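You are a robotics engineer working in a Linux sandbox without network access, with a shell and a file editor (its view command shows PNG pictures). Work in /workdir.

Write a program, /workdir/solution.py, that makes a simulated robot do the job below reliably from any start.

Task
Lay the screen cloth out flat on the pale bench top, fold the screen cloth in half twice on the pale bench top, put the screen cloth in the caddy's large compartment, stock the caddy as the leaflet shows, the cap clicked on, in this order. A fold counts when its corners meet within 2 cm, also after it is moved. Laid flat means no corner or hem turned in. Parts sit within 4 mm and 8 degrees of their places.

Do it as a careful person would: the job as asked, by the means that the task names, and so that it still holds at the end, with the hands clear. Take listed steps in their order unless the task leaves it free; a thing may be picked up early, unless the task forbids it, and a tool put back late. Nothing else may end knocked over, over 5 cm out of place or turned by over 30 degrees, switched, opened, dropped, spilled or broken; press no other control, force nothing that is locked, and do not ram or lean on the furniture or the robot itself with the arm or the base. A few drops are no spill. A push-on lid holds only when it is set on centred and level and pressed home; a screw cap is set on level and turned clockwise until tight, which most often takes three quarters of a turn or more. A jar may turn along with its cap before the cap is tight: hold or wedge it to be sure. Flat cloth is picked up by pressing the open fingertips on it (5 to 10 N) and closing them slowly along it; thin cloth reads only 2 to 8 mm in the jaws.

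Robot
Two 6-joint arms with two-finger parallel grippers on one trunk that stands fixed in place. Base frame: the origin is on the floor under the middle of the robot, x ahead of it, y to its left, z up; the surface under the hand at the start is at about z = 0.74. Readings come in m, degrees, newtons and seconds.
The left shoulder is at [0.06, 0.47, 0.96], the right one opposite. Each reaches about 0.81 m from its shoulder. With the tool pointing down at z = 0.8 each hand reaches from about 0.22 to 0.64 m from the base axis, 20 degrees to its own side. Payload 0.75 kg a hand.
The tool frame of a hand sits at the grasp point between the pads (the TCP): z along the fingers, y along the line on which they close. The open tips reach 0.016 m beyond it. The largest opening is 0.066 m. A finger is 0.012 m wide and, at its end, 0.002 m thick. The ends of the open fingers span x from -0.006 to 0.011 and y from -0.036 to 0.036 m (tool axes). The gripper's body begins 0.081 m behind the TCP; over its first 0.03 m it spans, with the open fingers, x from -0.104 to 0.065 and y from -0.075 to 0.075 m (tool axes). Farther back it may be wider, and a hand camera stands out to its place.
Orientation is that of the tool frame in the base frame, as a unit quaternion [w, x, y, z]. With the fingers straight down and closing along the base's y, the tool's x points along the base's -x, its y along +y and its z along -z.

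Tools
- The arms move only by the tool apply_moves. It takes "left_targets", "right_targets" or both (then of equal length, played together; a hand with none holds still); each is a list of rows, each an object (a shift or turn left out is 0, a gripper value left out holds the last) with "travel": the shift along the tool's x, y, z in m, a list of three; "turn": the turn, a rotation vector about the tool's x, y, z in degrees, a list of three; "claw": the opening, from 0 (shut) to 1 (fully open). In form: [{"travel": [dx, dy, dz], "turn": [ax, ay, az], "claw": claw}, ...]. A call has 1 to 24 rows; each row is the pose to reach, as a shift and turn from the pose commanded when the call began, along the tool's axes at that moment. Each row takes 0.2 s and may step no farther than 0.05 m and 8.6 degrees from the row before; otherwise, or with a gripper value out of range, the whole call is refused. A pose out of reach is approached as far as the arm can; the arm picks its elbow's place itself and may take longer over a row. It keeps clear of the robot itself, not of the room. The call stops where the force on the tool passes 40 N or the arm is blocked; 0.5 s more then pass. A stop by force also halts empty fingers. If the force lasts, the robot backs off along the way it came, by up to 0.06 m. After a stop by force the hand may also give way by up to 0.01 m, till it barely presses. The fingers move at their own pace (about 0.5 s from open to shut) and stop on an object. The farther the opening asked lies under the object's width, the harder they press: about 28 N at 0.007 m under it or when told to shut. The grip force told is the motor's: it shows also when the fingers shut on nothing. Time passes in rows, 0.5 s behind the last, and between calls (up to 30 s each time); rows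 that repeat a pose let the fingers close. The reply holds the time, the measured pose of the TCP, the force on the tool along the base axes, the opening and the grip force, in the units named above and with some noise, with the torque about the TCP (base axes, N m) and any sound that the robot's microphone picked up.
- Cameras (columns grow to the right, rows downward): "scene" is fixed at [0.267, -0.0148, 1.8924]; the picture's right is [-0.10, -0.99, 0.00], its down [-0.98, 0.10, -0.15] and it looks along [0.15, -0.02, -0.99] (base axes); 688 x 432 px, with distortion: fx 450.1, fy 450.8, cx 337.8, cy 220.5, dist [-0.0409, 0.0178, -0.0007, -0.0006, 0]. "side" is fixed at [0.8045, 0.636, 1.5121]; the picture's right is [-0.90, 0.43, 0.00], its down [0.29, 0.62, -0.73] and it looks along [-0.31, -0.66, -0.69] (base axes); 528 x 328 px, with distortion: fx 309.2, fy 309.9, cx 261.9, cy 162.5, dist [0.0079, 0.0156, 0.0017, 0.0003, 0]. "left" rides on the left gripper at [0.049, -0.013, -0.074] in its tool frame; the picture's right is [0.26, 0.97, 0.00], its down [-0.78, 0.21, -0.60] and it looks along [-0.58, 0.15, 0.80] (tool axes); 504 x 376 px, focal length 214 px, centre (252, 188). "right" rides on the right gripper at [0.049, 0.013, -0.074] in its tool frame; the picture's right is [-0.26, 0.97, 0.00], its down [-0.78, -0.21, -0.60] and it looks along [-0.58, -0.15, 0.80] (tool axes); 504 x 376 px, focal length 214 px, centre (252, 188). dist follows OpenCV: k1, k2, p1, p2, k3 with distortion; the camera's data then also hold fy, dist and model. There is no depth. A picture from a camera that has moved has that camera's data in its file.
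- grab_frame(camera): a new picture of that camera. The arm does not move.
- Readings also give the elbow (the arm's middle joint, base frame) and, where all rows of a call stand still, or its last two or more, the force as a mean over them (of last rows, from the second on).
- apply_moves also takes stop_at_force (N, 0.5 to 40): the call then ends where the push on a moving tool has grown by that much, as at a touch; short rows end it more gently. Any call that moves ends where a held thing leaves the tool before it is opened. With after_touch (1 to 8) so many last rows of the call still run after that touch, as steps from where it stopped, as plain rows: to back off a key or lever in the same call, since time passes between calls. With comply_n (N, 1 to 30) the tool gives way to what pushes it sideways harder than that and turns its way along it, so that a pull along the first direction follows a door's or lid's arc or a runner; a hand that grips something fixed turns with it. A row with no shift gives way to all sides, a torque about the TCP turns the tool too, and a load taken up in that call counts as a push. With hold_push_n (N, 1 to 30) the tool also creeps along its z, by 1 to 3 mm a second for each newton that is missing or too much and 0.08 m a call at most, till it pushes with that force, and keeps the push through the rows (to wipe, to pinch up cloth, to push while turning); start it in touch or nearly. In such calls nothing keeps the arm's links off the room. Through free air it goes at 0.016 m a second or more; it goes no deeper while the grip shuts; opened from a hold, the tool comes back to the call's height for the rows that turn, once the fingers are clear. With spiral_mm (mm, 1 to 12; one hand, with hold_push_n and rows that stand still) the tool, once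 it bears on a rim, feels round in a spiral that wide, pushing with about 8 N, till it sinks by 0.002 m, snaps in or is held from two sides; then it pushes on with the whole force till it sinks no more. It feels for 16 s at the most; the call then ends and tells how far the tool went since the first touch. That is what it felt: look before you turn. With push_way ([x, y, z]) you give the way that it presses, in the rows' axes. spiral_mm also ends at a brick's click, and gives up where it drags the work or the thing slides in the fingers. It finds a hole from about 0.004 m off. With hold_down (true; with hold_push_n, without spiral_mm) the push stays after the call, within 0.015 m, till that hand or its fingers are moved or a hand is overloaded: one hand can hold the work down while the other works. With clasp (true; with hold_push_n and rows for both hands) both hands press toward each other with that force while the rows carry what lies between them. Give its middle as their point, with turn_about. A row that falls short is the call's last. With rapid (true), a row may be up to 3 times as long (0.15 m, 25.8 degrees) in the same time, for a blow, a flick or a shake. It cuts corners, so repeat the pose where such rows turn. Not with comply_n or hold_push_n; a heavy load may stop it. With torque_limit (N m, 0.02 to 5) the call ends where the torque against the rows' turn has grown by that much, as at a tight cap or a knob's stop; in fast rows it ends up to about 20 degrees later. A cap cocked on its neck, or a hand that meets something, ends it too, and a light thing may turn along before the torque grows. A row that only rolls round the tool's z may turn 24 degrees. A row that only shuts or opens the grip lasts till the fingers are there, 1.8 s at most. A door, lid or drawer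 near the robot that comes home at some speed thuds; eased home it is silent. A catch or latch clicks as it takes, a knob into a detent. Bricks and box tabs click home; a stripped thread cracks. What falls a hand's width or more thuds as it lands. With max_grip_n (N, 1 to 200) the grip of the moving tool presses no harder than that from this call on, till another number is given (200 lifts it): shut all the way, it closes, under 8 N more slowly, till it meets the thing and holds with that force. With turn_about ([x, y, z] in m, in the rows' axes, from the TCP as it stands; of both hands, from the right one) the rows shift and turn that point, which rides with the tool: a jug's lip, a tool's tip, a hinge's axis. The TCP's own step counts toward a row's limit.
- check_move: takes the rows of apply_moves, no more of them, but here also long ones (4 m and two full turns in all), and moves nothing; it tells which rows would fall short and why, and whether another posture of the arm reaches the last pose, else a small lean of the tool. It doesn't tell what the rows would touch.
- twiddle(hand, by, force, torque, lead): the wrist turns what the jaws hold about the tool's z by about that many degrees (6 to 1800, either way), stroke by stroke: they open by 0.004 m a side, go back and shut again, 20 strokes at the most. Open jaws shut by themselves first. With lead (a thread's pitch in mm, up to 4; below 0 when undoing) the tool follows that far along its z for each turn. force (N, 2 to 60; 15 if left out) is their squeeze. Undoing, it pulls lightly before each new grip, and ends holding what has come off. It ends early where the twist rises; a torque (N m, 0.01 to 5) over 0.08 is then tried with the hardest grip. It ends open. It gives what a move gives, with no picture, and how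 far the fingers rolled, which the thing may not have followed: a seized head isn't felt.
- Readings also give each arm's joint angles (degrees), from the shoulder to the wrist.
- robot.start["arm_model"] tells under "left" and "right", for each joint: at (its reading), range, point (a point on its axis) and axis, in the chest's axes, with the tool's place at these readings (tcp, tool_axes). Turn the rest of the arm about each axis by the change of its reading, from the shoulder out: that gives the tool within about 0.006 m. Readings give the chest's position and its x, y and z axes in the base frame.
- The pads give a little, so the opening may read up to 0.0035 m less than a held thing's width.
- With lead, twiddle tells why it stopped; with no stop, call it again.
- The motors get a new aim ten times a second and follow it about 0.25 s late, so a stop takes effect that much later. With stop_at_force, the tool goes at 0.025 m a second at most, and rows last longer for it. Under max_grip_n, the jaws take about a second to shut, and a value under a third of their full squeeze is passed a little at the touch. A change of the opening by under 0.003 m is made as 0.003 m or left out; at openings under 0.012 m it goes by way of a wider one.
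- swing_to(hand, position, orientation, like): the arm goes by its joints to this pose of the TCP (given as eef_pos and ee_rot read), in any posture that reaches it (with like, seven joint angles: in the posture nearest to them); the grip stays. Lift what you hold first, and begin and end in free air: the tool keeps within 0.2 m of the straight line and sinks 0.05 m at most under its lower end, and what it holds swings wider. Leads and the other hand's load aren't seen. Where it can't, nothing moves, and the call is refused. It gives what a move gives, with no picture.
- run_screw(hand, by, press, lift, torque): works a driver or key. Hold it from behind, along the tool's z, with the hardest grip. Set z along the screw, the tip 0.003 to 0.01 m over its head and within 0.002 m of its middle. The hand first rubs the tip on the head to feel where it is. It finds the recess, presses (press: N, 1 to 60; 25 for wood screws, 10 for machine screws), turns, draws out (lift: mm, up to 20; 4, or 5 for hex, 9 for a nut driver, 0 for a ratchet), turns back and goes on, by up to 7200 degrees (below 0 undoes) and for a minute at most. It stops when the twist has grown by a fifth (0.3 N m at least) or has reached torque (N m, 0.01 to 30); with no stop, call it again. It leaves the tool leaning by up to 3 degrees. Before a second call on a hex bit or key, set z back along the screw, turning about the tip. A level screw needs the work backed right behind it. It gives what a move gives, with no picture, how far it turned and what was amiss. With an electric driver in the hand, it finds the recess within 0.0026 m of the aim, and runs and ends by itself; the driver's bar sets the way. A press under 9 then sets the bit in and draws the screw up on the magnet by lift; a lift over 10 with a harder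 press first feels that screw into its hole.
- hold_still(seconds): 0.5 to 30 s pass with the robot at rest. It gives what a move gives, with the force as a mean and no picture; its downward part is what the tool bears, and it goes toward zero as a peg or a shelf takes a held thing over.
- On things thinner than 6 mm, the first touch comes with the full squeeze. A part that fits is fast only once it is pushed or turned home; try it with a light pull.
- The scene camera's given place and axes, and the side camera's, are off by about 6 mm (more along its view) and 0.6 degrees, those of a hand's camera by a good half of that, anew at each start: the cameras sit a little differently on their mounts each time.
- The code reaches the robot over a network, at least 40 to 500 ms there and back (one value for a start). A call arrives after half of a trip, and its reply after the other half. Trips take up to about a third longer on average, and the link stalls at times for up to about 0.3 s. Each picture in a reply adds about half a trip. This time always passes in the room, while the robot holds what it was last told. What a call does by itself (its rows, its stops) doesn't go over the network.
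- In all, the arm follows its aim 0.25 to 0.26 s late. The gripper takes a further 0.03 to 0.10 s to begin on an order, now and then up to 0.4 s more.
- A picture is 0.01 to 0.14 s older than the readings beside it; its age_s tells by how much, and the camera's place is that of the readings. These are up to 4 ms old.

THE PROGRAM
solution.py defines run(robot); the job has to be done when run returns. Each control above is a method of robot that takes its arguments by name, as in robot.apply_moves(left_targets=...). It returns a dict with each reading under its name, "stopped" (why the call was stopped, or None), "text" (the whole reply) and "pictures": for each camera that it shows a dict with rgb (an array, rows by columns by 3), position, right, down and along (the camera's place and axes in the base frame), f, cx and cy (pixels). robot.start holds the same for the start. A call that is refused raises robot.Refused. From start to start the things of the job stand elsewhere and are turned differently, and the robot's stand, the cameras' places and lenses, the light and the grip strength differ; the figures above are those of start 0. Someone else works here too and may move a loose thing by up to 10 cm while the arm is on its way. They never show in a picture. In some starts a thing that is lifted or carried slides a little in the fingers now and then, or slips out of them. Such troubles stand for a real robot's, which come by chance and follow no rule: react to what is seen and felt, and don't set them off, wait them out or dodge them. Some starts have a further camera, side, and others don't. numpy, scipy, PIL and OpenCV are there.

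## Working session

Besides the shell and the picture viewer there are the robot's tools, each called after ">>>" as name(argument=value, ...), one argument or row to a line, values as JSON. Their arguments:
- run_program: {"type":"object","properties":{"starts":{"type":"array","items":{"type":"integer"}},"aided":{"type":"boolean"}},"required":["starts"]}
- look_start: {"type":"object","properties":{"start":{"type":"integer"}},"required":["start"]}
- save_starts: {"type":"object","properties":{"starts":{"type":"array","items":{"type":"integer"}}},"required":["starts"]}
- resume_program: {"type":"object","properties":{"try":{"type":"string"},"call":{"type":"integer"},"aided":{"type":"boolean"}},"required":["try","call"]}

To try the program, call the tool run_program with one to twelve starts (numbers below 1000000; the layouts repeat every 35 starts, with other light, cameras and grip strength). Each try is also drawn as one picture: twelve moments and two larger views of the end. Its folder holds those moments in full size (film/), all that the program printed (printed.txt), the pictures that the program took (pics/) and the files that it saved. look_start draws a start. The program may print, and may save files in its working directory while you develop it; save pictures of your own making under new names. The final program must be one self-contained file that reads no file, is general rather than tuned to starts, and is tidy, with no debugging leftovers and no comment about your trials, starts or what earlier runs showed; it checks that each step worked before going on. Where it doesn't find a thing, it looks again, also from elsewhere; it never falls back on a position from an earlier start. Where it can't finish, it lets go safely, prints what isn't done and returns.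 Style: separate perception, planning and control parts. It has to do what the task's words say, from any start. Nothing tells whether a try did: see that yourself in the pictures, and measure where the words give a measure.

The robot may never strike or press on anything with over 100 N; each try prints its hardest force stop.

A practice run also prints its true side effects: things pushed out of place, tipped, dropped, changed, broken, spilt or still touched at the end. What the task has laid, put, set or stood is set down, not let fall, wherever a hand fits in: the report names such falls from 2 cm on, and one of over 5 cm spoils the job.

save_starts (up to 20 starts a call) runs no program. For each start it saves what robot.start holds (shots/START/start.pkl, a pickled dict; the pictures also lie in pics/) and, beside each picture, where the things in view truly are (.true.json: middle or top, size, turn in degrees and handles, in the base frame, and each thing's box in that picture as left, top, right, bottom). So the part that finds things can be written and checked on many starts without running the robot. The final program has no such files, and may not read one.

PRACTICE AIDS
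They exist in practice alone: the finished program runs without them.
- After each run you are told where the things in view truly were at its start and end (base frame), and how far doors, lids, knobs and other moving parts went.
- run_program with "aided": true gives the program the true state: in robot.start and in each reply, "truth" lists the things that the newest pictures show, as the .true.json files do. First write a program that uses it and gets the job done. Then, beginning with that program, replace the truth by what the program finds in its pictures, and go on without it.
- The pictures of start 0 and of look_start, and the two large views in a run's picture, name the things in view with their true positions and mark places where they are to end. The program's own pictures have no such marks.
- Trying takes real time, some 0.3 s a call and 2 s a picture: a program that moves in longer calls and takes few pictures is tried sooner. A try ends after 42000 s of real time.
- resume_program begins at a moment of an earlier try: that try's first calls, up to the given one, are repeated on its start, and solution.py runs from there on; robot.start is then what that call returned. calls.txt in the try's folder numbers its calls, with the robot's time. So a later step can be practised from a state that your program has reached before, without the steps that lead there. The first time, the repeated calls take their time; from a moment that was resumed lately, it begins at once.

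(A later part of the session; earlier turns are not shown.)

```bash
cd /workdir; cat src/20_percept_base.py src/50_control.py src/60_setup.py
```

```text
# ======================================================================================
# Perception: colours and edges
# ======================================================================================

def blur(image, sigma):
    return cv2.GaussianBlur(image.astype(np.float32, copy=False), (0, 0), sigma)


def disc(radius):
    size = 2 * max(int(round(radius)), 0) + 1
    return cv2.getStructuringElement(cv2.MORPH_ELLIPSE, (size, size))


def grow(mask, radius):
    return cv2.dilate(mask.astype(np.uint8), disc(radius)) > 0


def shrink(mask, radius):
    return cv2.erode(mask.astype(np.uint8), disc(radius)) > 0


def blobs(mask, smallest=1):
    """The connected parts of a mask, largest first."""
    count, labels, stats, _ = cv2.connectedComponentsWithStats(mask.astype(np.uint8))
    order = sorted(range(1, count), key=lambda i: -stats[i, cv2.CC_STAT_AREA])
    return [labels == i for i in order if stats[i, cv2.CC_STAT_AREA] >= smallest]


def log_colours(rgb, sigma):
    """log(red / green), log(green / blue) and log(green) of each pixel."""
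    logs = np.log(blur(rgb, sigma) + 4)
    return np.dstack([logs[..., 0] - logs[..., 1], logs[..., 1] - logs[..., 2], logs[..., 1]])


def wood_colour(rgb):
    """The log colour of the bench top: the commonest pale, warm colour in the picture."""
    values = log_colours(rgb, 1.0).reshape(-1, 3)
    values = values[(values[:, 2] > np.log(90)) & (abs(values[:, 0] - 0.2) < 0.19) & (abs(values[:, 1] - 0.4) < 0.3)]
    if len(values) < 500:
        return np.array([0.18, 0.36, 5.05])
    counts, reds, blues = np.histogram2d(values[:, 0], values[:, 1], bins=[38, 30], range=[[0.01, 0.39], [0.1, 0.7]])
    i, j = np.unravel_index(blur(counts, 1.5).argmax(), counts.shape)
    near = (abs(values[:, 0] - reds[i] - 0.005) < 0.04) & (abs(values[:, 1] - blues[j] - 0.01) < 0.08)
    return np.median(values[near], axis=0)


def tints(view):
    """Log colours relative to the bench top, which takes out the light's and the camera's cast."""
    if "tints" not in view.cache:
        view.cache["tints"] = log_colours(view.rgb, 0.8) - wood_colour(view.rgb)
    return view.cache["tints"]


def wood_mask(view):
    tint = tints(view)
    mask = ((tint[..., 0] / 0.085) ** 2 + (tint[..., 1] / 0.17) ** 2 < 1) & (tint[..., 2] > -0.5)
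    return grow(shrink(grow(mask, 1), 2), 1)


def find_edges(image, pixels, normals, reach):
    """Where the image rises most along each normal, within reach pixels, and by how much a pixel."""
    steps = np.arange(-reach - 0.5, reach + 0.6, 0.5)
    slope = np.gradient(sample(image, pixels[:, None] + steps[:, None] * normals[:, None]), 0.5, axis=1)
    best = slope[:, 1:-1].argmax(1) + 1
    before, peak, after = (slope[np.arange(len(pixels)), best + k] for k in (-1, 0, 1))
    offset = steps[best] + 0.25 * np.clip((before - after) / (before - 2 * peak + after - 1e-9), -2, 2)
    return pixels + offset[:, None] * normals, np.where((peak >= before) & (peak >= after), peak, 0.0)


def normals_of(pixels, ahead):
    """Unit normals on the right-hand side of the steps from pixels to ahead, as the picture shows them."""
    along = unit(ahead - pixels)
    return np.stack([-along[..., 1], along[..., 0]], -1)


# ======================================================================================
# Control: soft arms that follow true poses
# ======================================================================================

ROW_TIME, ROWS_PER_CALL = 0.2, 24
ROW_SHIFT, ROW_TURN = 0.048, 8.2


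def quaternion(axes):
    x, y, z, w = Rotation.from_matrix(axes).as_quat()
    return [float(w), float(x), float(y), float(z)]


def eased(count):
    """Shares of a way after each of count rows, with a soft start and stop."""
    t = np.arange(1, count + 1) / count
    return t - 0.6 * np.sin(2 * np.pi * t) / (2 * np.pi)


def rows_needed(start, goal, speed):
    turn = np.degrees(length(turn_vector(start.axes.T @ goal.axes)))
    return int(np.ceil(1.6 * max(length(goal.place - start.place) / (speed * ROW_TIME), turn / 7.0, 0.6)))


def straight(start, goal, speed=0.15, count=None):
    """Poses that take the fingertips along a straight line."""
    turn = turn_vector(start.axes.T @ goal.axes)
    return [Pose.with_tip(start.tip + t * (goal.tip - start.tip), start.axes @ turn_matrix(t * turn))
            for t in eased(count or rows_needed(start, goal, speed))]


def around(side, start, goal, speed=0.2):
    """Poses that take the hand round its shoulder, never twisting the wrist past its stop."""
    def coordinates(pose):
        reach = pose.place - SHOULDER[side]
        axes = rot_z(-heading(reach)) @ pose.axes
        axis = np.cross(-UP, axes[:, 2])
        lean = unit(axis) * np.arctan2(length(axis), -axes[2, 2])
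        twist = heading((turn_matrix(-lean) @ axes @ FINGERS_DOWN)[:, 0])
        return np.r_[heading(reach), length(reach[:2]), reach[2], twist, lean]

    def pose_at(c):
        return Pose(SHOULDER[side] + at_height(c[1] * direction(c[0]), c[2]),
                    rot_z(c[0]) @ turn_matrix(c[4:]) @ rot_z(c[3]) @ FINGERS_DOWN)

    first, change = coordinates(start), coordinates(goal) - coordinates(start)
    fine = [pose_at(first + t * change) for t in np.linspace(0, 1, 9)]
    count = int(np.ceil(sum(rows_needed(a, b, speed) - 0.5 for a, b in zip(fine, fine[1:]))))
    return [pose_at(first + t * change) for t in eased(count)]


class Arm:
    """One arm: its errors, where it was told to be, and where the motors say it is."""

    def __init__(self, side):
        self.side, self.errors = side, ArmErrors(side)
        self.joints = self.command = self.aim = None
        self.way, self.trim = np.ones(6), np.zeros(6)
        self.width = self.opening = FULL_OPENING
        self.force = np.zeros(3)

    def update(self, reply):
        w, x, y, z = reply[self.side + "_ee_rot"]
        read = Pose(np.array(reply[self.side + "_eef_pos"]), Rotation.from_quat([x, y, z, w]).as_matrix())
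        self.joints, self.width = inverse(self.side, read), reply[self.side + "_gripper_width"]
        self.force = np.array(reply.get(self.side + "_mean force", reply[self.side + "_contact_force"]))

    @property
    def pose(self):
        return self.errors.true_pose(self.joints)

    @property
    def goal(self):
        return self.errors.true_pose(self.aim)

    def lag(self):
        """By how much each joint stays off its command, from weight and from friction."""
        shoulder, elbow, wrist = gravity_levers(self.aim)
        sag = np.array([0, 3.0 * shoulder, 1.6 * elbow, 0, 1.2 * wrist, 0])
        friction = np.array([0.06, 0.17 + 1.7 * shoulder, 0.42, 0.08, 0.2, 0.15])
        return sag - friction * self.way + self.trim

    def command_for(self, pose):
        """Take aim at a true pose and give the pose to command for it."""
        aim = self.errors.motor_angles(pose)
        self.way = np.clip(self.way + (aim - self.aim) / 0.04, -1, 1)
        self.aim = aim
        return forward(self.side, aim - self.lag())

    def lost_command(self):
        """After a stop, the commanded pose is the measured one."""
        self.aim, self.way = self.joints.copy(), np.zeros(6)
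        self.command = forward(self.side, self.aim)


class Rig:
    """The robot: moves in true poses, and pictures with true camera poses."""

    def __init__(self, robot):
        self.robot, self.arms = robot, {side: Arm(side) for side in SIDES}
        self.scene_pose, self.reply = None, None
        self.take(robot.start)
        for arm in self.arms.values():
            arm.lost_command()

    def take(self, reply):
        self.reply = reply
        for arm in self.arms.values():
            arm.update(reply)
        return reply

    def swing(self, side, pose):
        """Go to a pose through free air; this also makes the commanded pose known exactly."""
        arm = self.arms[side]
        arm.trim = np.zeros(6)
        arm.command = arm.command_for(pose)
        reply = self.take(self.robot.swing_to(hand=side, position=arm.command.place.tolist(),
                                              orientation=quaternion(arm.command.axes)))
        if reply["stopped"]:
            arm.lost_command()

    def play(self, paths, openings=None, **options):
        """Follow a list of true poses with each hand named; openings gives widths, one or one a row."""
        openings = openings or {}
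        count = max([len(path) for path in paths.values()] + [np.size(widths) for widths in openings.values()])
        padded = lambda items: list(items) + [items[-1]] * (count - len(items))
        sides = [side for side in SIDES if side in paths or side in openings]
        commands = {side: [self.arms[side].command_for(pose) for pose in padded(paths[side])] if side in paths
                    else [self.arms[side].command] * count for side in sides}
        widths = {side: padded(np.atleast_1d(openings[side])) for side in openings}
        steps, last = [], {side: self.arms[side].command for side in sides}
        for i in range(count):
            pieces = max(self.pieces(last[side], commands[side][i]) for side in sides)
            for k in range(1, pieces + 1):
                steps.append({side: (self.between(last[side], commands[side][i], k / pieces),
                                     widths[side][i] if side in widths else None) for side in sides})
            last = {side: commands[side][i] for side in sides}
        size = int(np.ceil(len(steps) / np.ceil(len(steps) / ROWS_PER_CALL)))
        for first in range(0, len(steps), size):
            chunk = steps[first:first + size]
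            rows = {side + "_targets": [self.row(self.arms[side], *step[side]) for step in chunk] for side in sides}
            reply = self.take(self.robot.apply_moves(**rows, **options))
            for side in sides:
                self.arms[side].command, width = chunk[-1][side]
                if width is not None:
                    self.arms[side].opening = width
                if reply["stopped"]:
                    self.arms[side].lost_command()
            if reply["stopped"]:
                break
        return reply

    @staticmethod
    def pieces(start, goal):
        turn = np.degrees(length(turn_vector(start.axes.T @ goal.axes)))
        return int(max(length(goal.place - start.place) / ROW_SHIFT, turn / ROW_TURN)) + 1

    @staticmethod
    def between(start, goal, share):
        return Pose(start.place + share * (goal.place - start.place),
                    start.axes @ turn_matrix(share * turn_vector(start.axes.T @ goal.axes)))

    @staticmethod
    def row(arm, pose, width):
        row = {"travel": arm.command.local(pose.place).tolist(),
               "turn": np.degrees(turn_vector(arm.command.axes.T @ pose.axes)).tolist()}
        if width is not None:
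            row["claw"] = float(np.clip(width / FULL_OPENING, 0, 1))
        return row

    def move(self, side, *poses, speed=0.15, opening=None, **options):
        """Go straight through the poses, one after the other."""
        stations = [self.arms[side].goal, *poses]
        path = [pose for a, b in zip(stations, stations[1:]) for pose in straight(a, b, speed)]
        return self.play({side: path}, None if opening is None else {side: opening}, **options)

    def travel(self, goals, speed=0.2, openings=None):
        """Take each hand named round its shoulder to its goal."""
        return self.play({side: around(side, self.arms[side].goal, goal, speed) for side, goal in goals.items()}, openings)

    def settle(self, side, tolerance=0.001, tries=3):
        """In free air, trim the command until the hand is at its goal."""
        arm = self.arms[side]
        for _ in range(tries):
            if length(arm.pose.tip - arm.goal.tip) < tolerance:
                break
            error = arm.aim - arm.joints
            turned = (error * arm.way < 0) & (abs(error) > 0.1)
            arm.trim -= np.where(turned, 0.0, error * (abs(error) > 0.03))
            arm.way = np.where(turned, np.sign(error), arm.way)
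            self.play({side: [arm.goal] * 2})

    def grip(self, openings, rows=3, **options):
        """Take the fingers of each hand named to a width, evenly over some rows."""
        widths = {side: np.linspace(self.arms[side].width, width, rows + 1)[1:] for side, width in openings.items()}
        return self.play({}, widths, **options)

    def look(self, camera, frames=1):
        pictures = [self.robot.grab_frame(camera=camera)["pictures"][camera] for _ in range(frames)]
        view = View({**pictures[-1], "rgb": np.mean([picture["rgb"] for picture in pictures], axis=0, dtype=np.float32)})
        if camera in SIDES:
            axes = view.pose.axes @ CAMERA_AXES[camera].T
            view.joints = inverse(camera, Pose(view.pose.place - axes @ CAMERA_PLACE[camera], axes))
            view.pose = self.arms[camera].errors.camera_pose(view.joints)
        elif self.scene_pose is not None:
            view.pose = self.scene_pose
        return view


# ======================================================================================
# The job: getting ready
# ======================================================================================

def polar_pose(side, azimuth, reach, z, lean=0.0, twist=0.0):
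    """A pose at an azimuth (towards the robot's middle) and a reach from the shoulder."""
    yaw = MIRROR[side] * azimuth
    return Pose(at_height(SHOULDER[side][:2] + reach * direction(yaw), z),
                hand_axes(yaw, lean) @ rot_z(-MIRROR[side] * twist))


def stowed(side):
    """Over the robot's own base, where the hand hides nothing of the bench."""
    return polar_pose(side, 88, 0.24, 1.04)


SURVEY_POSES = {        # azimuth, reach, height, lean, twist
    "left": [(58, 0.42, 0.97, 0, -20), (48, 0.54, 0.95, 0, 30), (45, 0.62, 0.94, 25, -30), (35, 0.48, 0.94, -10, -60),
             (20, 0.42, 0.94, 0, 60), (25, 0.32, 0.95, 10, 0), (60, 0.56, 0.94, 20, -70), (38, 0.46, 0.98, -15, 70)],
    "right": [(50, 0.40, 0.97, 0, -20), (48, 0.54, 0.95, 0, 30), (45, 0.62, 0.94, 25, -30), (28, 0.52, 0.92, -10, -50),
              (10, 0.50, 0.92, 0, 60), (25, 0.32, 0.92, 10, 0), (30, 0.56, 0.90, 15, -70), (35, 0.44, 0.96, -15, 70)]}


def get_ready(rig):
    """Clear the scene camera's view and calibrate the cameras and arms on the bench top."""
    for side in SIDES:
        here = rig.arms[side].pose
        rig.swing(side, Pose(at_height(here.place, max(here.place[2], 1.0)), hand_axes(0)))
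    rig.travel({side: stowed(side) for side in SIDES}, openings={side: FULL_OPENING for side in SIDES})
    scene, views = rig.look("scene", 3), {side: [] for side in SIDES}
    given = scene.pose
    for attempt in range(2):
        for side in SIDES:
            for azimuth, reach, z, lean, twist in SURVEY_POSES[side]:
                rig.travel({side: polar_pose(side, azimuth - 6 * attempt, reach - 0.04 * attempt, z, lean, twist)})
                views[side].append(rig.look(side))
            rig.travel({side: stowed(side)})
        scene.pose, errors = given, {side: ArmErrors(side) for side in SIDES}
        misfit = calibrate(scene, views, errors)
        if misfit < 6:
            rig.scene_pose = scene.pose
            for side in SIDES:
                rig.arms[side].errors = errors[side]
            return scene
    raise Trouble("the cameras could not be calibrated on the bench top")
```

```bash
cd /workdir; cat src/21_calibration.py; cat dev/dbg.py dev/util.py dev/show.py dev/build.py dev/e2.py
```

```text
# ======================================================================================
# Perception: calibration of the arms and cameras on the grain of the bench top
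# ======================================================================================

def finger_outline():
    """Points on the outline of the open fingertips in tool axes, and points just beyond them."""
    points, beyond = [], []
    for sign in (-1, 1):
        back, front = np.array([-0.0011, sign * 0.033, 0.0148]), np.array([0.0087, sign * 0.033, 0.0148])
        edges = [(back, front - back, np.linspace(0.2, 0.8, 5)),
                 (back, np.array([0.18, 0, 1]), -np.linspace(0.002, 0.02, 8)),
                 (front + [0, sign * 0.0021, 0], np.array([0.21, sign * 0.41, -1]), np.linspace(0.002, 0.02, 8))]
        for origin, way, steps in edges:
            points += [origin + step * way for step in steps]
            beyond += [origin + step * way - sign * 1e-4 * unit(way) for step in steps]
    return np.array(points), np.array(beyond)


def see_fingers(side, views):
    """The edge pixels and normals of the open fingertips in a hand's pictures."""
    grey = blur(np.percentile([view.rgb.mean(2) for view in views], 75, axis=0), 0.8)
    points, beyond = finger_outline()
    shift = np.zeros(3)
    project = lambda places, move: views[0].project(places, Pose(CAMERA_PLACE[side] + move, CAMERA_AXES[side]))
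    for reach in (20, 12, 6, 3):
        pixels = project(points, shift)
        normals = normals_of(pixels, project(beyond, shift))
        edges, strength = find_edges(grey, pixels, normals, reach)
        good = strength > 3
        misfit = lambda move: np.r_[((project(points, move) - edges) * normals).sum(1)[good], move / 0.01]
        shift = least_squares(misfit, shift, loss="soft_l1", f_scale=reach / 6, x_scale=0.001).x
    return points[good], edges[good], normals[good]


class GrainMap:
    """The wood grain as the scene camera sees it, for telling where a hand's camera is."""
    CELL = 0.002
    BANDS = ((2.0, 10.0), (1.0, 6.0))

    def __init__(self, scene):
        self.origin = scene.pose.place
        self.grid = Grid(np.array([0.1, -0.9]), np.array([0.96, 0.66]), self.CELL)
        shade, self.valid = self.from_above(scene, self.grid, scene.pose)
        self.grain = {band: self.band_pass(shade, self.valid, (0.8 * band[0], band[1])) for band in self.BANDS}

    @staticmethod
    def from_above(view, grid, pose):
        if "grain" not in view.cache:
            view.cache["grain"] = (blur(np.log(view.rgb.astype(np.float32).sum(2) + 10), 0.6),
                                   shrink(wood_mask(view), 2).astype(np.float32))
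        pixels = grid.pixels(view, pose=pose)
        return remap(view.cache["grain"][0], pixels), remap(view.cache["grain"][1], pixels) > 0.99

    @staticmethod
    def band_pass(shade, valid, band):
        weight = valid.astype(np.float32)
        fine, wide = (blur(shade * weight, sigma) / (blur(weight, sigma) + 1e-6) for sigma in band)
        return np.clip(fine - wide, -0.05, 0.05) * weight

    def window(self, pose, radius):
        """The part of the map round what a hand's camera looks at."""
        middle = self.grid.index(pose.place + 0.08 * pose.axes[:, 2])
        low = np.clip(middle - radius / self.CELL, 0, np.array(self.grid.shape) - 40).astype(int)
        high = np.clip(middle + radius / self.CELL, low + 40, self.grid.shape).astype(int)
        return Grid(self.grid.place(high - 1), self.grid.place(low), self.CELL), np.s_[low[0]:high[0], low[1]:high[1]]

    def search(self, view, pose):
        """The camera poses, up to about ten degrees from the given one, that fit the grain best."""
        grid, part = self.window(pose, 0.3)
        halve = lambda layer: cv2.resize(layer.astype(np.float32), None, fx=0.5, fy=0.5, interpolation=cv2.INTER_AREA)
        margin, found = 14, []
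        grain = cv2.copyMakeBorder(halve(self.grain[self.BANDS[0]][part]), *[margin] * 4, cv2.BORDER_CONSTANT)
        for turn in itertools.product((-4.5, 0, 4.5), (-4.5, 0, 4.5), np.arange(-10.5, 11, 3.5)):
            turn = np.radians(turn)
            guess = Pose(pose.place - 0.1 * np.cross(UP, turn), turn_matrix(turn) @ pose.axes)
            shade, valid = self.from_above(view, grid, guess)
            patch = halve(self.band_pass(shade, valid, self.BANDS[0]))
            energy = (patch ** 2).sum() * np.maximum(cv2.matchTemplate(grain ** 2, halve(valid), cv2.TM_CCORR), 0)
            match = cv2.matchTemplate(grain, patch, cv2.TM_CCORR) / np.sqrt(energy + 1e-6)
            best = np.array(np.unravel_index(match.argmax(), match.shape)) - margin
            found.append((match.max(), guess.shifted(at_height(-2 * self.CELL * best, 0))))
        return [guess for _, guess in sorted(found, key=lambda item: -item[0])[:3]]

    def register(self, view, pose, bands=BANDS):
        """Refine a camera's pose on the grain. None if too little of the bench is in view."""
        grid, part = self.window(pose, 0.36)
        prior, first, result = np.diag([0.02 ** -2] * 3 + [0.1 ** -2] * 3), pose, None
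        for band in bands:
            grain = self.grain[band][part]
            slopes = -np.dstack(np.gradient(grain)) / self.CELL
            for _ in range(7):
                shade, valid = self.from_above(view, grid, pose)
                valid &= self.valid[part]
                used = shrink(valid, 2)
                if used.sum() < 2500:
                    return None
                known, seen = grain[used], self.band_pass(shade, valid, band)[used]
                error = seen * np.sqrt((known @ known) / (seen @ seen + 1e-12)) - known
                places = np.c_[grid.xy[used], np.full(len(known), BENCH_Z)]
                noise = 1.5 * np.median(abs(error)) + 1e-6
                weight = 1 / (noise ** 2 + error ** 2 / 4) / (8 * np.pi * band[0] ** 2)
                weight /= 1 + (length(places - pose.place) / 0.35) ** 4
                jacobian = self.sensitivity(slopes[used], places - pose.place)
                weighted = jacobian.T * weight
                hessian = weighted @ jacobian + prior
                step = 1.5 * np.linalg.solve(hessian, weighted @ error - prior @ pose_difference(pose, first))
                pose = pose_moved(pose, step)
                if length(step[:3]) < 1e-4 and length(step[3:]) < 4e-4:
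                    break
            by_scene = np.linalg.solve(hessian, weighted @ self.sensitivity(slopes[used], places - self.origin))
            match = (known @ seen) / np.sqrt((known @ known) * (seen @ seen) + 1e-12)
            result = Fix(view, pose, np.linalg.inv(hessian), by_scene, match)
        return result

    @staticmethod
    def sensitivity(slopes, rays):
        """How the grain seen along the rays changes as their camera shifts and turns."""
        by_shift = np.c_[slopes, -(slopes * rays[:, :2]).sum(1) / rays[:, 2]]
        return np.c_[by_shift, np.cross(rays, by_shift)]


@dataclass
class Fix:
    """Where a hand's camera was for one picture, as told by the grain."""
    view: View
    pose: Pose
    covariance: np.ndarray
    by_scene: np.ndarray          # how the pose depends on the scene camera's
    match: float


def pose_difference(pose, other):
    return np.r_[pose.place - other.place, turn_vector(pose.axes @ other.axes.T)]


def pose_moved(pose, step):
    return Pose(pose.place + step[:3], turn_matrix(step[3:]) @ pose.axes)


def fit_errors(errors, fixes, fingers, scene_offset):
    """Fit the arms' errors in place; return the scene camera's correction and the misfit of each fix."""
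    floor = np.diag([0.0004] * 3 + [0.0008] * 3) ** 2
    whiten = {side: [np.linalg.inv(np.linalg.cholesky(fix.covariance + floor)) for fix in fixes[side]] for side in fixes}
    scene_spread, count = np.array([0.007, 0.007, 0.012, 0.011, 0.011, 0.011]), len(ArmErrors.SPREAD)

    def arm_misfits(side, values, scene_step):
        arm = ArmErrors(side, values)
        return [w @ (pose_difference(fix.pose, arm.camera_pose(fix.view.joints)) + fix.by_scene @ scene_step)
                for fix, w in zip(fixes[side], whiten[side])]

    def misfit(x):
        parts = [(scene_offset + x[:6]) / scene_spread]
        for side, values in zip(fixes, x[6:].reshape(-1, count)):
            points, edges, normals = fingers[side]
            seen = fixes[side][0].view.project(points, ArmErrors(side, values).camera_on_hand())
            parts += arm_misfits(side, values, x[:6]) + [((seen - edges) * normals).sum(1) / 0.7, values / ArmErrors.SPREAD]
        return np.concatenate(parts)

    start = np.concatenate([np.zeros(6)] + [errors[side].values for side in fixes])
    scale = np.concatenate([scene_spread] + [ArmErrors.SPREAD] * len(fixes))
    x = least_squares(misfit, start, loss="soft_l1", f_scale=2.0, x_scale=scale, max_nfev=12).x
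    for side, values in zip(fixes, x[6:].reshape(-1, count)):
        errors[side].values = values
    return x[:6], {side: length(np.array(arm_misfits(side, errors[side].values, x[:6]))) for side in fixes}


def calibrate(scene, views, errors):
    """Correct the scene view's pose and the arms' errors from the hands' views; return the worst arm's misfit."""
    given, grain = scene.pose, GrainMap(scene)
    fingers = {side: see_fingers(side, views[side]) for side in SIDES}
    trusted = lambda fix: fix is not None and fix.match > 0.55
    for side in SIDES:
        fixes = []
        for view in views[side]:
            guess = errors[side].camera_pose(view.joints)
            guesses = grain.search(view, guess) if len(fixes) < 3 else [guess]
            tries = [fix for fix in (grain.register(view, pose) for pose in guesses) if trusted(fix)]
            if tries:
                fixes.append(max(tries, key=lambda fix: fix.match))
                if len(fixes) <= 3:
                    fit_errors(errors, {side: fixes}, fingers, np.zeros(6))
        if len(fixes) < 4:
            return np.inf
        views = {**views, side: fixes}
    fixes = views
    for round_number in range(2):
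        step, misfits = fit_errors(errors, fixes, fingers, pose_difference(scene.pose, given))
        scene.pose = pose_moved(scene.pose, step)
        if round_number == 0:
            grain = GrainMap(scene)
            again = lambda side, fix: grain.register(fix.view, errors[side].camera_pose(fix.view.joints), grain.BANDS[1:])
            fixes = {side: [new for new in (again(side, fix) for fix in fixes[side]) if trusted(new)] for side in SIDES}
            if min(len(found) for found in fixes.values()) < 4:
                return np.inf
    return max(np.median(values) for values in misfits.values())
import pickle, time, os
np.set_printoptions(precision=4, suppress=True, linewidth=200)
def thing(rig,name):
    for t in rig.reply.get('truth',[]):
        if t['name']==name: return t
def state(rig):
    return dict(scene=(rig.scene_pose.place,rig.scene_pose.axes),arms={s:dict(e=a.errors.values,cmd=(a.command.place,a.command.axes),aim=a.aim,way=a.way,trim=a.trim,opening=a.opening) for s,a in rig.arms.items()})
def save_state(rig,name='state.pkl'): pickle.dump(state(rig),open(name,'wb'))
def load_state(rig,name):
    d=pickle.load(open(name,'rb')); rig.scene_pose=Pose(*d['scene'])
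    for s,a in rig.arms.items():
        v=d['arms'][s]; a.errors.values=v['e']; a.command=Pose(*v['cmd']); a.aim=v['aim']; a.way=v['way']; a.trim=v['trim']; a.opening=v['opening']
def say(rig,tag,side):
    a=rig.arms[side]; c=thing(rig,'screen cloth') or {}
    print(tag,'t',rig.reply['t'],'real %.0f'%(time.time()-T0),'tip',a.pose.tip,'err',(a.pose.tip-a.goal.tip)*1000,'w',a.width,'F',a.force,rig.reply['stopped'] or '',c.get('own_corners',''),c.get('lies_open',''))
T0=time.time()
from PIL import Image
NP=[0]
def snap(rig,tag,cams=('scene','side')):
    for c in cams:
        r=rig.robot.grab_frame(camera=c); p=r['pictures'][c]
        Image.fromarray(p['rgb']).save('s%02d_%s_%s.png'%(NP[0],tag,c))
    NP[0]+=1
import pickle, json, numpy as np, cv2
from PIL import Image
def load(s):
    return pickle.load(open(f'/workdir/shots/{s}/start.pkl','rb'))
def truth(s):
    out={}
    import glob
    for f in sorted(glob.glob(f'/workdir/shots/{s}/pics/*.true.json')):
        for t in json.load(open(f))['things']:
            out.setdefault(t['name'],t)
    for t in json.load(open(f'/workdir/shots/{s}/pics/000_scene.true.json'))['things']:
        out[t['name']]=t
    return out
def sheet(ims,cols,name,labels=None):
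    h=max(i.shape[0] for i in ims); w=max(i.shape[1] for i in ims)
    rows=(len(ims)+cols-1)//cols
    S=np.zeros((rows*h,cols*w,3),np.uint8)
    for k,i in enumerate(ims):
        i=i.copy()
        if i.ndim==2: i=np.dstack([i]*3)
        if labels: cv2.putText(i,str(labels[k]),(4,18),0,0.6,(255,0,255),2)
        S[k//cols*h:k//cols*h+i.shape[0],k%cols*w:k%cols*w+i.shape[1]]=i
    Image.fromarray(S).save(f'/workdir/view/{name}.png')
def proj(p,X):
    X=np.atleast_2d(np.asarray(X,float))
    R=np.array([p['right'],p['down'],p['along']]); c=(X-np.array(p['position']))@R.T
    x=c[:,0]/c[:,2]; y=c[:,1]/c[:,2]
    if 'dist' in p:
        k1,k2,p1,p2,k3=p['dist']; r2=x*x+y*y; k=1+k1*r2+k2*r2*r2+k3*r2**3
        x,y=x*k+2*p1*x*y+p2*(r2+2*x*x), y*k+p1*(r2+2*y*y)+2*p2*x*y
    uv=np.c_[p['f']*x+p['cx'],p.get('fy',p['f'])*y+p['cy']]
    uv[c[:,2]<0.02]=np.nan
    return uv
def drawpoly(im,p,P,s=1,col=(255,0,0),closed=True):
    P=np.asarray(P,float)
    n=len(P)
    for i in range(n if closed else n-1):
        Q=P[i]+np.linspace(0,1,30)[:,None]*(P[(i+1)%n]-P[i])
        uv=(proj(p,Q)+0.5)*s-0.5
        for a,b in zip(uv[:-1],uv[1:]):
            if np.isfinite(a).all() and np.isfinite(b).all() and abs(a).max()<5000 and abs(b).max()<5000:
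                cv2.line(im,tuple((a*16).astype(int)),tuple((b*16).astype(int)),col,1,cv2.LINE_AA,4)
def rect(c,sx,sy,z,yaw=0):
    a=np.radians(yaw); R=np.array([[np.cos(a),-np.sin(a)],[np.sin(a),np.cos(a)]])
    return np.array([list(np.array(c[:2])+R@[i*sx/2,j*sy/2])+[z] for i,j in [(1,1),(1,-1),(-1,-1),(-1,1)]])
def ortho(p,x0=0.2,x1=0.8,y0=-0.6,y1=0.5,res=0.0015,z=0.74,img=None):
    xs=np.arange(x1,x0,-res); ys=np.arange(y1,y0,-res)
    X,Y=np.meshgrid(xs,ys,indexing='ij')
    uv=proj(p,np.c_[X.ravel(),Y.ravel(),np.full(X.size,z)]).reshape(*X.shape,2)
    uv=np.nan_to_num(uv,nan=-100).astype(np.float32)
    return cv2.remap(p['rgb'] if img is None else img,uv[...,0],uv[...,1],cv2.INTER_CUBIC)
import sys,glob,os
from util import *
# usage: show.py run pattern cols scale
d=sys.argv[1]
if d=='last': d=sorted(glob.glob('/workdir/runs/*'))[-1]
else: d='/workdir/runs/'+d
fs=sorted(sum([glob.glob(d+'/'+p) for p in sys.argv[2].split(',')],[]))
cols=int(sys.argv[3]) if len(sys.argv)>3 else 4; w=int(sys.argv[4]) if len(sys.argv)>4 else 480
ims=[np.array(Image.open(f).convert('RGB')) for f in fs]
ims=[cv2.resize(i,None,fx=w/i.shape[1],fy=w/i.shape[1],interpolation=cv2.INTER_AREA if w<i.shape[1] else cv2.INTER_CUBIC) for i in ims]
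sheet(ims,cols,'a',[os.path.basename(f)[:-4] for f in fs])
import glob,sys,os
def source(skip=()):
    return ''.join(open(f).read() for f in sorted(glob.glob('/workdir/src/*.py')))
if __name__=='__main__':
    s=source()
    open('/workdir/dev/lib.py','w').write(s)
    for e in sys.argv[1:]: s+='\n\n'+open(e).read()
    open('/workdir/solution.py','w').write(s)
    compile(s,'solution.py','exec')
def run(robot):
    rig=Rig(robot); load_state(rig,'/workdir/runs/005_start0/state.pkl')
    side='right'; xy=np.array([0.432,0.012])
    ax=hand_axes(heading(xy-SHOULDER[side][:2]),15)
    rig.travel({side:Pose.with_tip(at_height(xy,0.95),ax)},openings={side:0.05})
    rig.move(side,Pose.with_tip(at_height(xy,0.80),ax)); say(rig,'hover',side); snap(rig,'hover',('right',))
    rig.move(side,Pose.with_tip(at_height(xy,0.736),ax),speed=0.06); say(rig,'down',side); snap(rig,'down',('right','side'))
    rig.grip({side:0},rows=8); say(rig,'shut',side); snap(rig,'shut',('right',))
    rig.move(side,Pose.with_tip(at_height(xy,0.85),ax)); say(rig,'lift',side); snap(rig,'lift',('right','side'))
    rig.move(side,Pose.with_tip([0.45,-0.05,1.0],hand_axes(45,45))); say(rig,'lift',side); snap(rig,'lift',('side',))
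    rig.move(side,Pose.with_tip([0.45,-0.12,1.22],hand_axes(45,70))); say(rig,'lift',side); snap(rig,'lift',('side','scene','right'))
    rig.take(robot.hold_still(seconds=2)); say(rig,'hang',side); print(thing(rig,'screen cloth'))
    rig.travel({'left':Pose.with_tip([0.30,0.17,1.0],hand_axes(-60,50))}); snap(rig,'look',('left','side'))
    rig.travel({'left':stowed('left')})
    rig.move(side,Pose.with_tip([0.62,-0.12,1.2],hand_axes(30,70))); say(rig,'far',side)
    rig.move(side,Pose.with_tip([0.50,-0.12,0.95],hand_axes(30,40)),Pose.with_tip([0.30,-0.2,0.77],hand_axes(30,0))); say(rig,'lay',side)
    rig.grip({side:0.04}); rig.move(side,Pose.with_tip([0.30,-0.2,0.95],hand_axes(30,0))); rig.travel({side:stowed(side)}); say(rig,'done',side); snap(rig,'end')
```

View /workdir/start0/pics/000_scene.png

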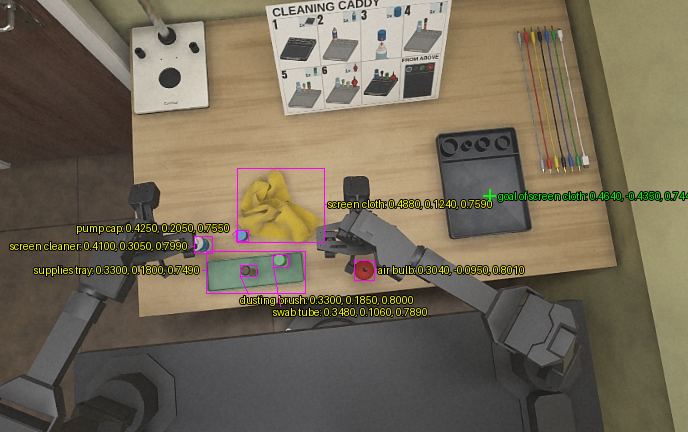

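```bash
cd /workdir; python3 -c "
import json
for t in json.load(open('shots/0/pics/000_scene.true.json'))['things']: print(t)
print({k:v for k,v in json.load(open('shots/0/pics/000_scene.true.json')).items() if k!='things'})
"; cat runs/006_start0/printed.txt | cut -c1-400; cat dev/prof.py; python3 - <<'E'
import sys; sys.path.insert(0,'/workdir/dev')
from util import *
for s in range(35):
    T=truth(s)
    f=lambda n:(' %.2f,%5.2f'%tuple(T[n].get('middle',T[n].get('top'))[:2]) if n in T else '   ---    ')
    print('%2d'%s,*[n[:5]+f(n) for n in ['screen cloth','screen cleaner','pump cap','dusting brush','swab tube','air bulb','supplies tray']], [k for k in T if 'addy' in k and 0])
E
```

```text
{'name': 'screen cloth', 'centre': [0.488, 0.124, 0.759], 'corners': [[0.393, 0.064, 0.764], [0.432, -0.009, 0.767], [0.597, 0.109, 0.745], [0.482, 0.215, 0.745]], 'top_z': 0.809, 'own_corners': [[0.597, 0.109, 0.745], [0.553, 0.144, 0.741], [0.482, 0.215, 0.745], [0.432, -0.009, 0.767]], 'lies_open': 0.31, 'box': [237, 168, 324, 242]}
{'name': 'pale bench top', 'top': [0.645, -0.14, 0.74], 'size': [1.24, 0.79], 'yaw': 90.0}
{'name': "caddy's large compartment", 'top': [0.464, -0.435, 0.744], 'size': [0.202, 0.2], 'yaw': -90.0}
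{'name': 'screen cleaner', 'centre': [0.41, 0.305, 0.799], 'size': [0.036, 0.036, 0.118], 'yaw': 159.0, 'tilt': 0, 'foot_top_z': [0.74, 0.858], 'box': [194, 236, 212, 253]}
{'name': 'dusting brush', 'centre': [0.33, 0.185, 0.8], 'size': [0.024, 0.024, 0.112], 'yaw': -90.0, 'tilt': 0, 'foot_top_z': [0.744, 0.856], 'box': [240, 265, 256, 276]}
{'name': 'swab tube', 'centre': [0.348, 0.106, 0.789], 'size': [0.027, 0.027, 0.09], 'yaw': -46.0, 'tilt': 0, 'foot_top_z': [0.744, 0.834], 'box': [273, 254, 288, 267]}
{'name': 'air bulb', 'centre': [0.304, -0.095, 0.801], 'size': [0.05, 0.05, 0.122], 'yaw': -39.0, 'tilt': 0, 'foot_top_z': [0.74, 0.862], 'box': [354, 260, 374, 280]}
{'name': 'pump cap', 'centre': [0.425, 0.205, 0.755], 'size': [0.027, 0.027, 0.031], 'yaw': 130.0, 'tilt': 0, 'foot_top_z': [0.74, 0.771], 'box': [236, 230, 248, 241]}
{'name': 'supplies tray', 'centre': [0.33, 0.18, 0.749], 'size': [0.25, 0.08, 0.018], 'yaw': -90.0, 'tilt': 0, 'foot_top_z': [0.74, 0.758], 'box': [206, 251, 305, 293]}
{'time_s': 0.0}
hover t 102.9 real 86 tip [0.433  0.0117 0.8017] err [ 0.9762 -0.3494  1.6908] w 0.0499 F [0.9 0.9 1.3]  [[0.597, 0.109, 0.745], [0.553, 0.144, 0.741], [0.482, 0.215, 0.745], [0.432, -0.009, 0.767]] 0.31
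down t 106.3 real 94 tip [0.4325 0.0124 0.742 ] err [0.4835 0.363  5.9743] w 0.0499 F [-4.9 -7.  10.3]  [[0.597, 0.109, 0.745], [0.553, 0.144, 0.741], [0.483, 0.215, 0.746], [0.423, -0.012, 0.755]] 0.31
shut t 115.1 real 134 tip [0.4298 0.0177 0.7422] err [-2.2377  5.72    6.2223] w 0.0051 F [-1.68 -0.73  7.81]  [[0.597, 0.11, 0.745], [0.553, 0.144, 0.741], [0.466, 0.214, 0.741], [0.416, -0.007, 0.762]] 0.3
lift t 118.1 real 147 tip [0.4331 0.0115 0.8507] err [ 1.1007 -0.5232  0.6736] w 0.0019 F [ 1.9  0.4 -3.4]  [[0.601, 0.125, 0.741], [0.553, 0.148, 0.741], [0.443, 0.201, 0.741], [0.419, -0.015, 0.866]] 0.31
lift t 122.1 real 165 tip [ 0.4502 -0.0495  1.0007] err [0.1628 0.5203 0.6947] w 0.0019 F [5.1 6.3 0.3]  [[0.429, -0.084, 0.778], [0.509, 0.135, 0.741], [0.402, -0.074, 0.741], [0.431, -0.075, 1.004]] 0.28
lift t 126.2 real 183 tip [ 0.4496 -0.1194  1.2183] err [-0.379   0.6062 -1.6267] w 0.0019 F [ 0.8  1.3 -3.4]  [[0.404, -0.128, 1.001], [0.493, -0.089, 0.858], [0.47, -0.14, 0.946], [0.435, -0.142, 1.208]] 0.15
hang t 131.2 real 202 tip [ 0.4497 -0.1194  1.2183] err [-0.2887  0.5444 -1.6539] w 0.0019 F [ 0.4   0.95 -2.85]  [[0.404, -0.117, 1.001], [0.494, -0.088, 0.858], [0.468, -0.138, 0.946], [0.435, -0.142, 1.209]] 0.15
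{'name': 'screen cloth', 'centre': [0.458, -0.113, 1.042], 'corners': [[0.399, -0.127, 0.953], [0.513, -0.176, 0.961], [0.509, -0.101, 0.878], [0.404, -0.049, 0.934]], 'top_z': 1.236, 'own_corners': [[0.404, -0.117, 1.001], [0.494, -0.088, 0.858], [0.468, -0.138, 0.946], [0.435, -0.142, 1.209]], 'lies_open': 0.15}
far t 142.3 real 244 tip [ 0.6195 -0.1215  1.1996] err [-0.4972 -1.4849 -0.345 ] w 0.0019 F [-6.4 -4.7 -2.5]  [[0.577, -0.096, 0.982], [0.667, -0.1, 0.837], [0.621, -0.136, 0.926], [0.597, -0.137, 1.191]] 0.15
lay t 150.1 real 277 tip [ 0.3005 -0.2017  0.7707] err [ 0.4634 -1.7337  0.6883] w 0.0019 F [1.8 0.1 2.8]  [[0.439, -0.14, 0.741], [0.583, -0.11, 0.741], [0.519, -0.143, 0.741], [0.282, -0.222, 0.796]] 0.43
done t 158.4 real 296 tip [ 0.068  -0.2342  1.0247] err [-0.2362 -0.5489  0.1724] w 0.04 F [-0.7  3.6  0.7]  [[0.439, -0.14, 0.741], [0.583, -0.11, 0.741], [0.519, -0.143, 0.741], [0.264, -0.239, 0.751]] 0.47
from lib import *
from util import truth,sheet
import pickle
ims=[]
for n in ['screen cleaner','dusting brush','swab tube','air bulb','pump cap']:
    c=[]
    for s in (0,3,12):
        scene,V=pickle.load(open(f'views{s}.pkl','rb')); t=truth(s)[n]; foot=at_height(t['centre'],t['foot_top_z'][0]); H=t['size'][2]
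        for v in V:
            u=v.project(np.array([foot,foot+[0,0,H]]))
            if not v.inside(u,8).all(): continue
            d=v.pose.place-foot-[0,0,H/2]; el=np.degrees(np.arctan2(d[2],length(d[:2])))
            a=unit(np.cross(UP,d)); r,z=np.meshgrid(np.arange(-.035,.035,.0004),np.arange(.14,-.015,-.0004))
            px=v.project(foot+r[...,None]*a+z[...,None]*UP).astype(np.float32)
            im=cv2.remap(v.rgb,px,None,cv2.INTER_CUBIC)
            if (im.max(2)<45).mean()>0.12: continue
            for k in range(0,14): cv2.line(im,(0,int((.14-k*.01)/.0004)),(8 if k%5 else 16,int((.14-k*.01)/.0004)),(255,0,0))
            for k in range(-3,4): cv2.line(im,(int((k*.01+.035)/.0004),0),(int((k*.01+.035)/.0004),8),(255,0,0))
            c.append((length(u[0]-u[1])*np.cos(np.radians(el))**2,el,im))
    c.sort(key=lambda t:-t[0]); 
    for _,el,im in c[:4]:
        cv2.putText(im,'%d'%el,(130,30),0,.6,(255,0,255),1); ims.append(im)
sheet(ims,10,'a')Traceback (most recent call last):
  File "<stdin>", line 6, in <module>
  File "<stdin>", line 5, in <lambda>
TypeError: 'NoneType' object is not subscriptable
```

```bash
cd /workdir; python3 - <<'E'
import sys; sys.path.insert(0,'/workdir/dev')
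from util import *
for s in range(35):
    T=truth(s)
    f=lambda n:('%.2f,%5.2f|'%tuple(T[n]['centre'][:2]) if n in T else '   ---    |')
    b=T['pale bench top']['top']; 
    print('%2d'%s,'%.2f,%5.2f|'%(b[0]-0.645,b[1]+0.14),*[f(n) for n in ['screen cloth','screen cleaner','pump cap','dusting brush','swab tube','air bulb']], T['screen cloth'].get('lies_open'))
E
```

```text
 0 0.00, 0.00| 0.49, 0.12| 0.41, 0.30| 0.42, 0.20| 0.33, 0.18| 0.35, 0.11| 0.30,-0.10| 0.31
 1 0.05, 0.05| 0.54, 0.17| 0.48, 0.30| 0.32, 0.17| 0.38, 0.23| 0.54,-0.05| 0.32, 0.09| 0.24
 2 0.00, 0.00| 0.48, 0.11| 0.50, 0.25| 0.31, 0.14| 0.33, 0.20| 0.34, 0.29| 0.33, 0.05| 0.27
 3 0.00, 0.05| 0.51, 0.22| 0.33, 0.33| 0.49, 0.33| 0.33, 0.23| 0.46, 0.14| 0.30, 0.41| 0.25
 4 -0.05, 0.00| 0.48, 0.09| 0.37, 0.27| 0.37, 0.13| 0.27, 0.19| 0.41, 0.19| 0.35,-0.04| 0.24
 5 0.00, 0.05| 0.55, 0.20| 0.43, 0.35| 0.44, 0.23| 0.33, 0.23| 0.34, 0.40| 0.42, 0.09| 0.19
 6 0.00, 0.10| 0.53, 0.21| 0.27, 0.38|    ---    | 0.33, 0.28| 0.45, 0.36| 0.33, 0.13| 0.31
 7 -0.05, 0.05| 0.46, 0.15| 0.37, 0.37| 0.32,-0.02| 0.28, 0.23| 0.35, 0.06| 0.34, 0.27| 0.26
 8 -0.05,-0.05| 0.48, 0.13| 0.45, 0.20| 0.28, 0.02| 0.28, 0.14| 0.31, 0.28| 0.38, 0.02| 0.23
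 9 0.00, 0.00| 0.48, 0.12| 0.53, 0.26| 0.40, 0.10| 0.32, 0.16| 0.29, 0.21| 0.46, 0.01| 0.21
10 0.00, 0.00| 0.47, 0.21| 0.28, 0.18| 0.43, 0.10| 0.34, 0.19| 0.38, 0.00| 0.32, 0.28| 0.24
11 0.00, 0.05| 0.58, 0.22| 0.52, 0.08| 0.46, 0.29| 0.33, 0.23| 0.31, 0.33| 0.36, 0.02| 0.18
12 0.00, 0.00| 0.50, 0.07| 0.41, 0.32| 0.28, 0.19| 0.33, 0.18| 0.43, 0.21| 0.31,-0.10| 0.24
13 0.00,-0.05| 0.45, 0.06| 0.32, 0.17| 0.55, 0.15| 0.33, 0.11| 0.41, 0.22| 0.55,-0.05| 0.31
14 0.00, 0.00| 0.52, 0.09| 0.31, 0.35| 0.50, 0.19| 0.32, 0.17| 0.29, 0.08| 0.41, 0.06| 0.33
15 0.00, 0.00| 0.54, 0.11| 0.40, 0.25| 0.51,-0.03| 0.33, 0.18| 0.31, 0.24| 0.49, 0.22| 0.26
16 0.00,-0.05| 0.55, 0.12| 0.50, 0.20| 0.51,-0.05| 0.31, 0.12| 0.43,-0.05| 0.46, 0.07| 0.28
17 0.00, 0.05| 0.50, 0.19| 0.49, 0.05| 0.27, 0.29| 0.33, 0.23| 0.36, 0.05| 0.43, 0.30| 0.3
18 0.05, 0.05| 0.55, 0.18| 0.56, 0.04| 0.47,-0.04| 0.37, 0.26| 0.47, 0.23| 0.37, 0.16| 0.3
19 0.00,-0.05| 0.44, 0.07| 0.34, 0.31| 0.52, 0.03| 0.33, 0.14| 0.48, 0.14| 0.48, 0.20| 0.3
20 0.00, 0.00| 0.52, 0.15| 0.47,-0.04| 0.32, 0.26| 0.31, 0.18| 0.42, 0.36| 0.31, 0.03| 0.24
21 0.05, 0.05| 0.58, 0.15| 0.47, 0.24| 0.54,-0.02| 0.37, 0.20| 0.41, 0.39| 0.56, 0.12| 0.19
22 -0.05,-0.05| 0.51, 0.10| 0.45, 0.04| 0.36, 0.24| 0.27, 0.12| 0.41, 0.28| 0.34,-0.06| 0.24
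23 -0.05, 0.05| 0.43, 0.21| 0.37, 0.04| 0.32, 0.37| 0.27, 0.25| 0.37, 0.38| 0.42, 0.30| 0.26
24 0.00,-0.05| 0.47, 0.12| 0.43, 0.30| 0.50, 0.04| 0.34, 0.11| 0.36, 0.27| 0.31, 0.03| 0.29
25 0.00, 0.05| 0.53, 0.21| 0.47, 0.32| 0.42, 0.38| 0.33, 0.24| 0.49, 0.12| 0.39, 0.02| 0.25
26 0.00, 0.10| 0.52, 0.28| 0.27, 0.39| 0.27, 0.29| 0.33, 0.28| 0.27, 0.09| 0.44, 0.10| 0.23
27 0.00, 0.00| 0.46, 0.22| 0.46, 0.07| 0.39, 0.31| 0.31, 0.17| 0.48, 0.36| 0.30, 0.01| 0.28
28 0.00, 0.05| 0.45, 0.22| 0.51, 0.28| 0.47, 0.35| 0.33, 0.23| 0.31, 0.14| 0.31, 0.31| 0.26
29 0.00,-0.05| 0.48, 0.11| 0.42, 0.12| 0.27, 0.19| 0.36, 0.15| 0.41, 0.20| 0.35,-0.18| 0.22
30 0.00, 0.00| 0.44, 0.11| 0.46, 0.18| 0.39, 0.20| 0.33, 0.18| 0.32, 0.36| 0.29,-0.01| 0.31
31 0.00, 0.00| 0.43, 0.14| 0.53, 0.09| 0.29, 0.03| 0.32, 0.20| 0.28, 0.36| 0.42,-0.09| 0.26
32 0.05, 0.10| 0.53, 0.18| 0.42, 0.17| 0.35, 0.21| 0.36, 0.30| 0.47, 0.12| 0.46, 0.37| 0.21
33 0.00, 0.00| 0.53, 0.17| 0.50, 0.05| 0.42, 0.34| 0.33, 0.18| 0.28, 0.21| 0.38, 0.04| 0.26
34 -0.05, 0.05| 0.41, 0.18| 0.43, 0.29| 0.35, 0.09| 0.28, 0.24| 0.37, 0.32| 0.43, 0.12| 0.28
```

```bash
cd /workdir/dev; python3 - <<'E'
from util import *
ims=[]
for s in range(0,24):
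    p=load(s)['pictures']['scene']
    ims.append(ortho(p,0.18,0.78,-0.32,0.52,res=0.0028))
sheet(ims,6,'a',list(range(24)))
E
```

```text
(no output)
```

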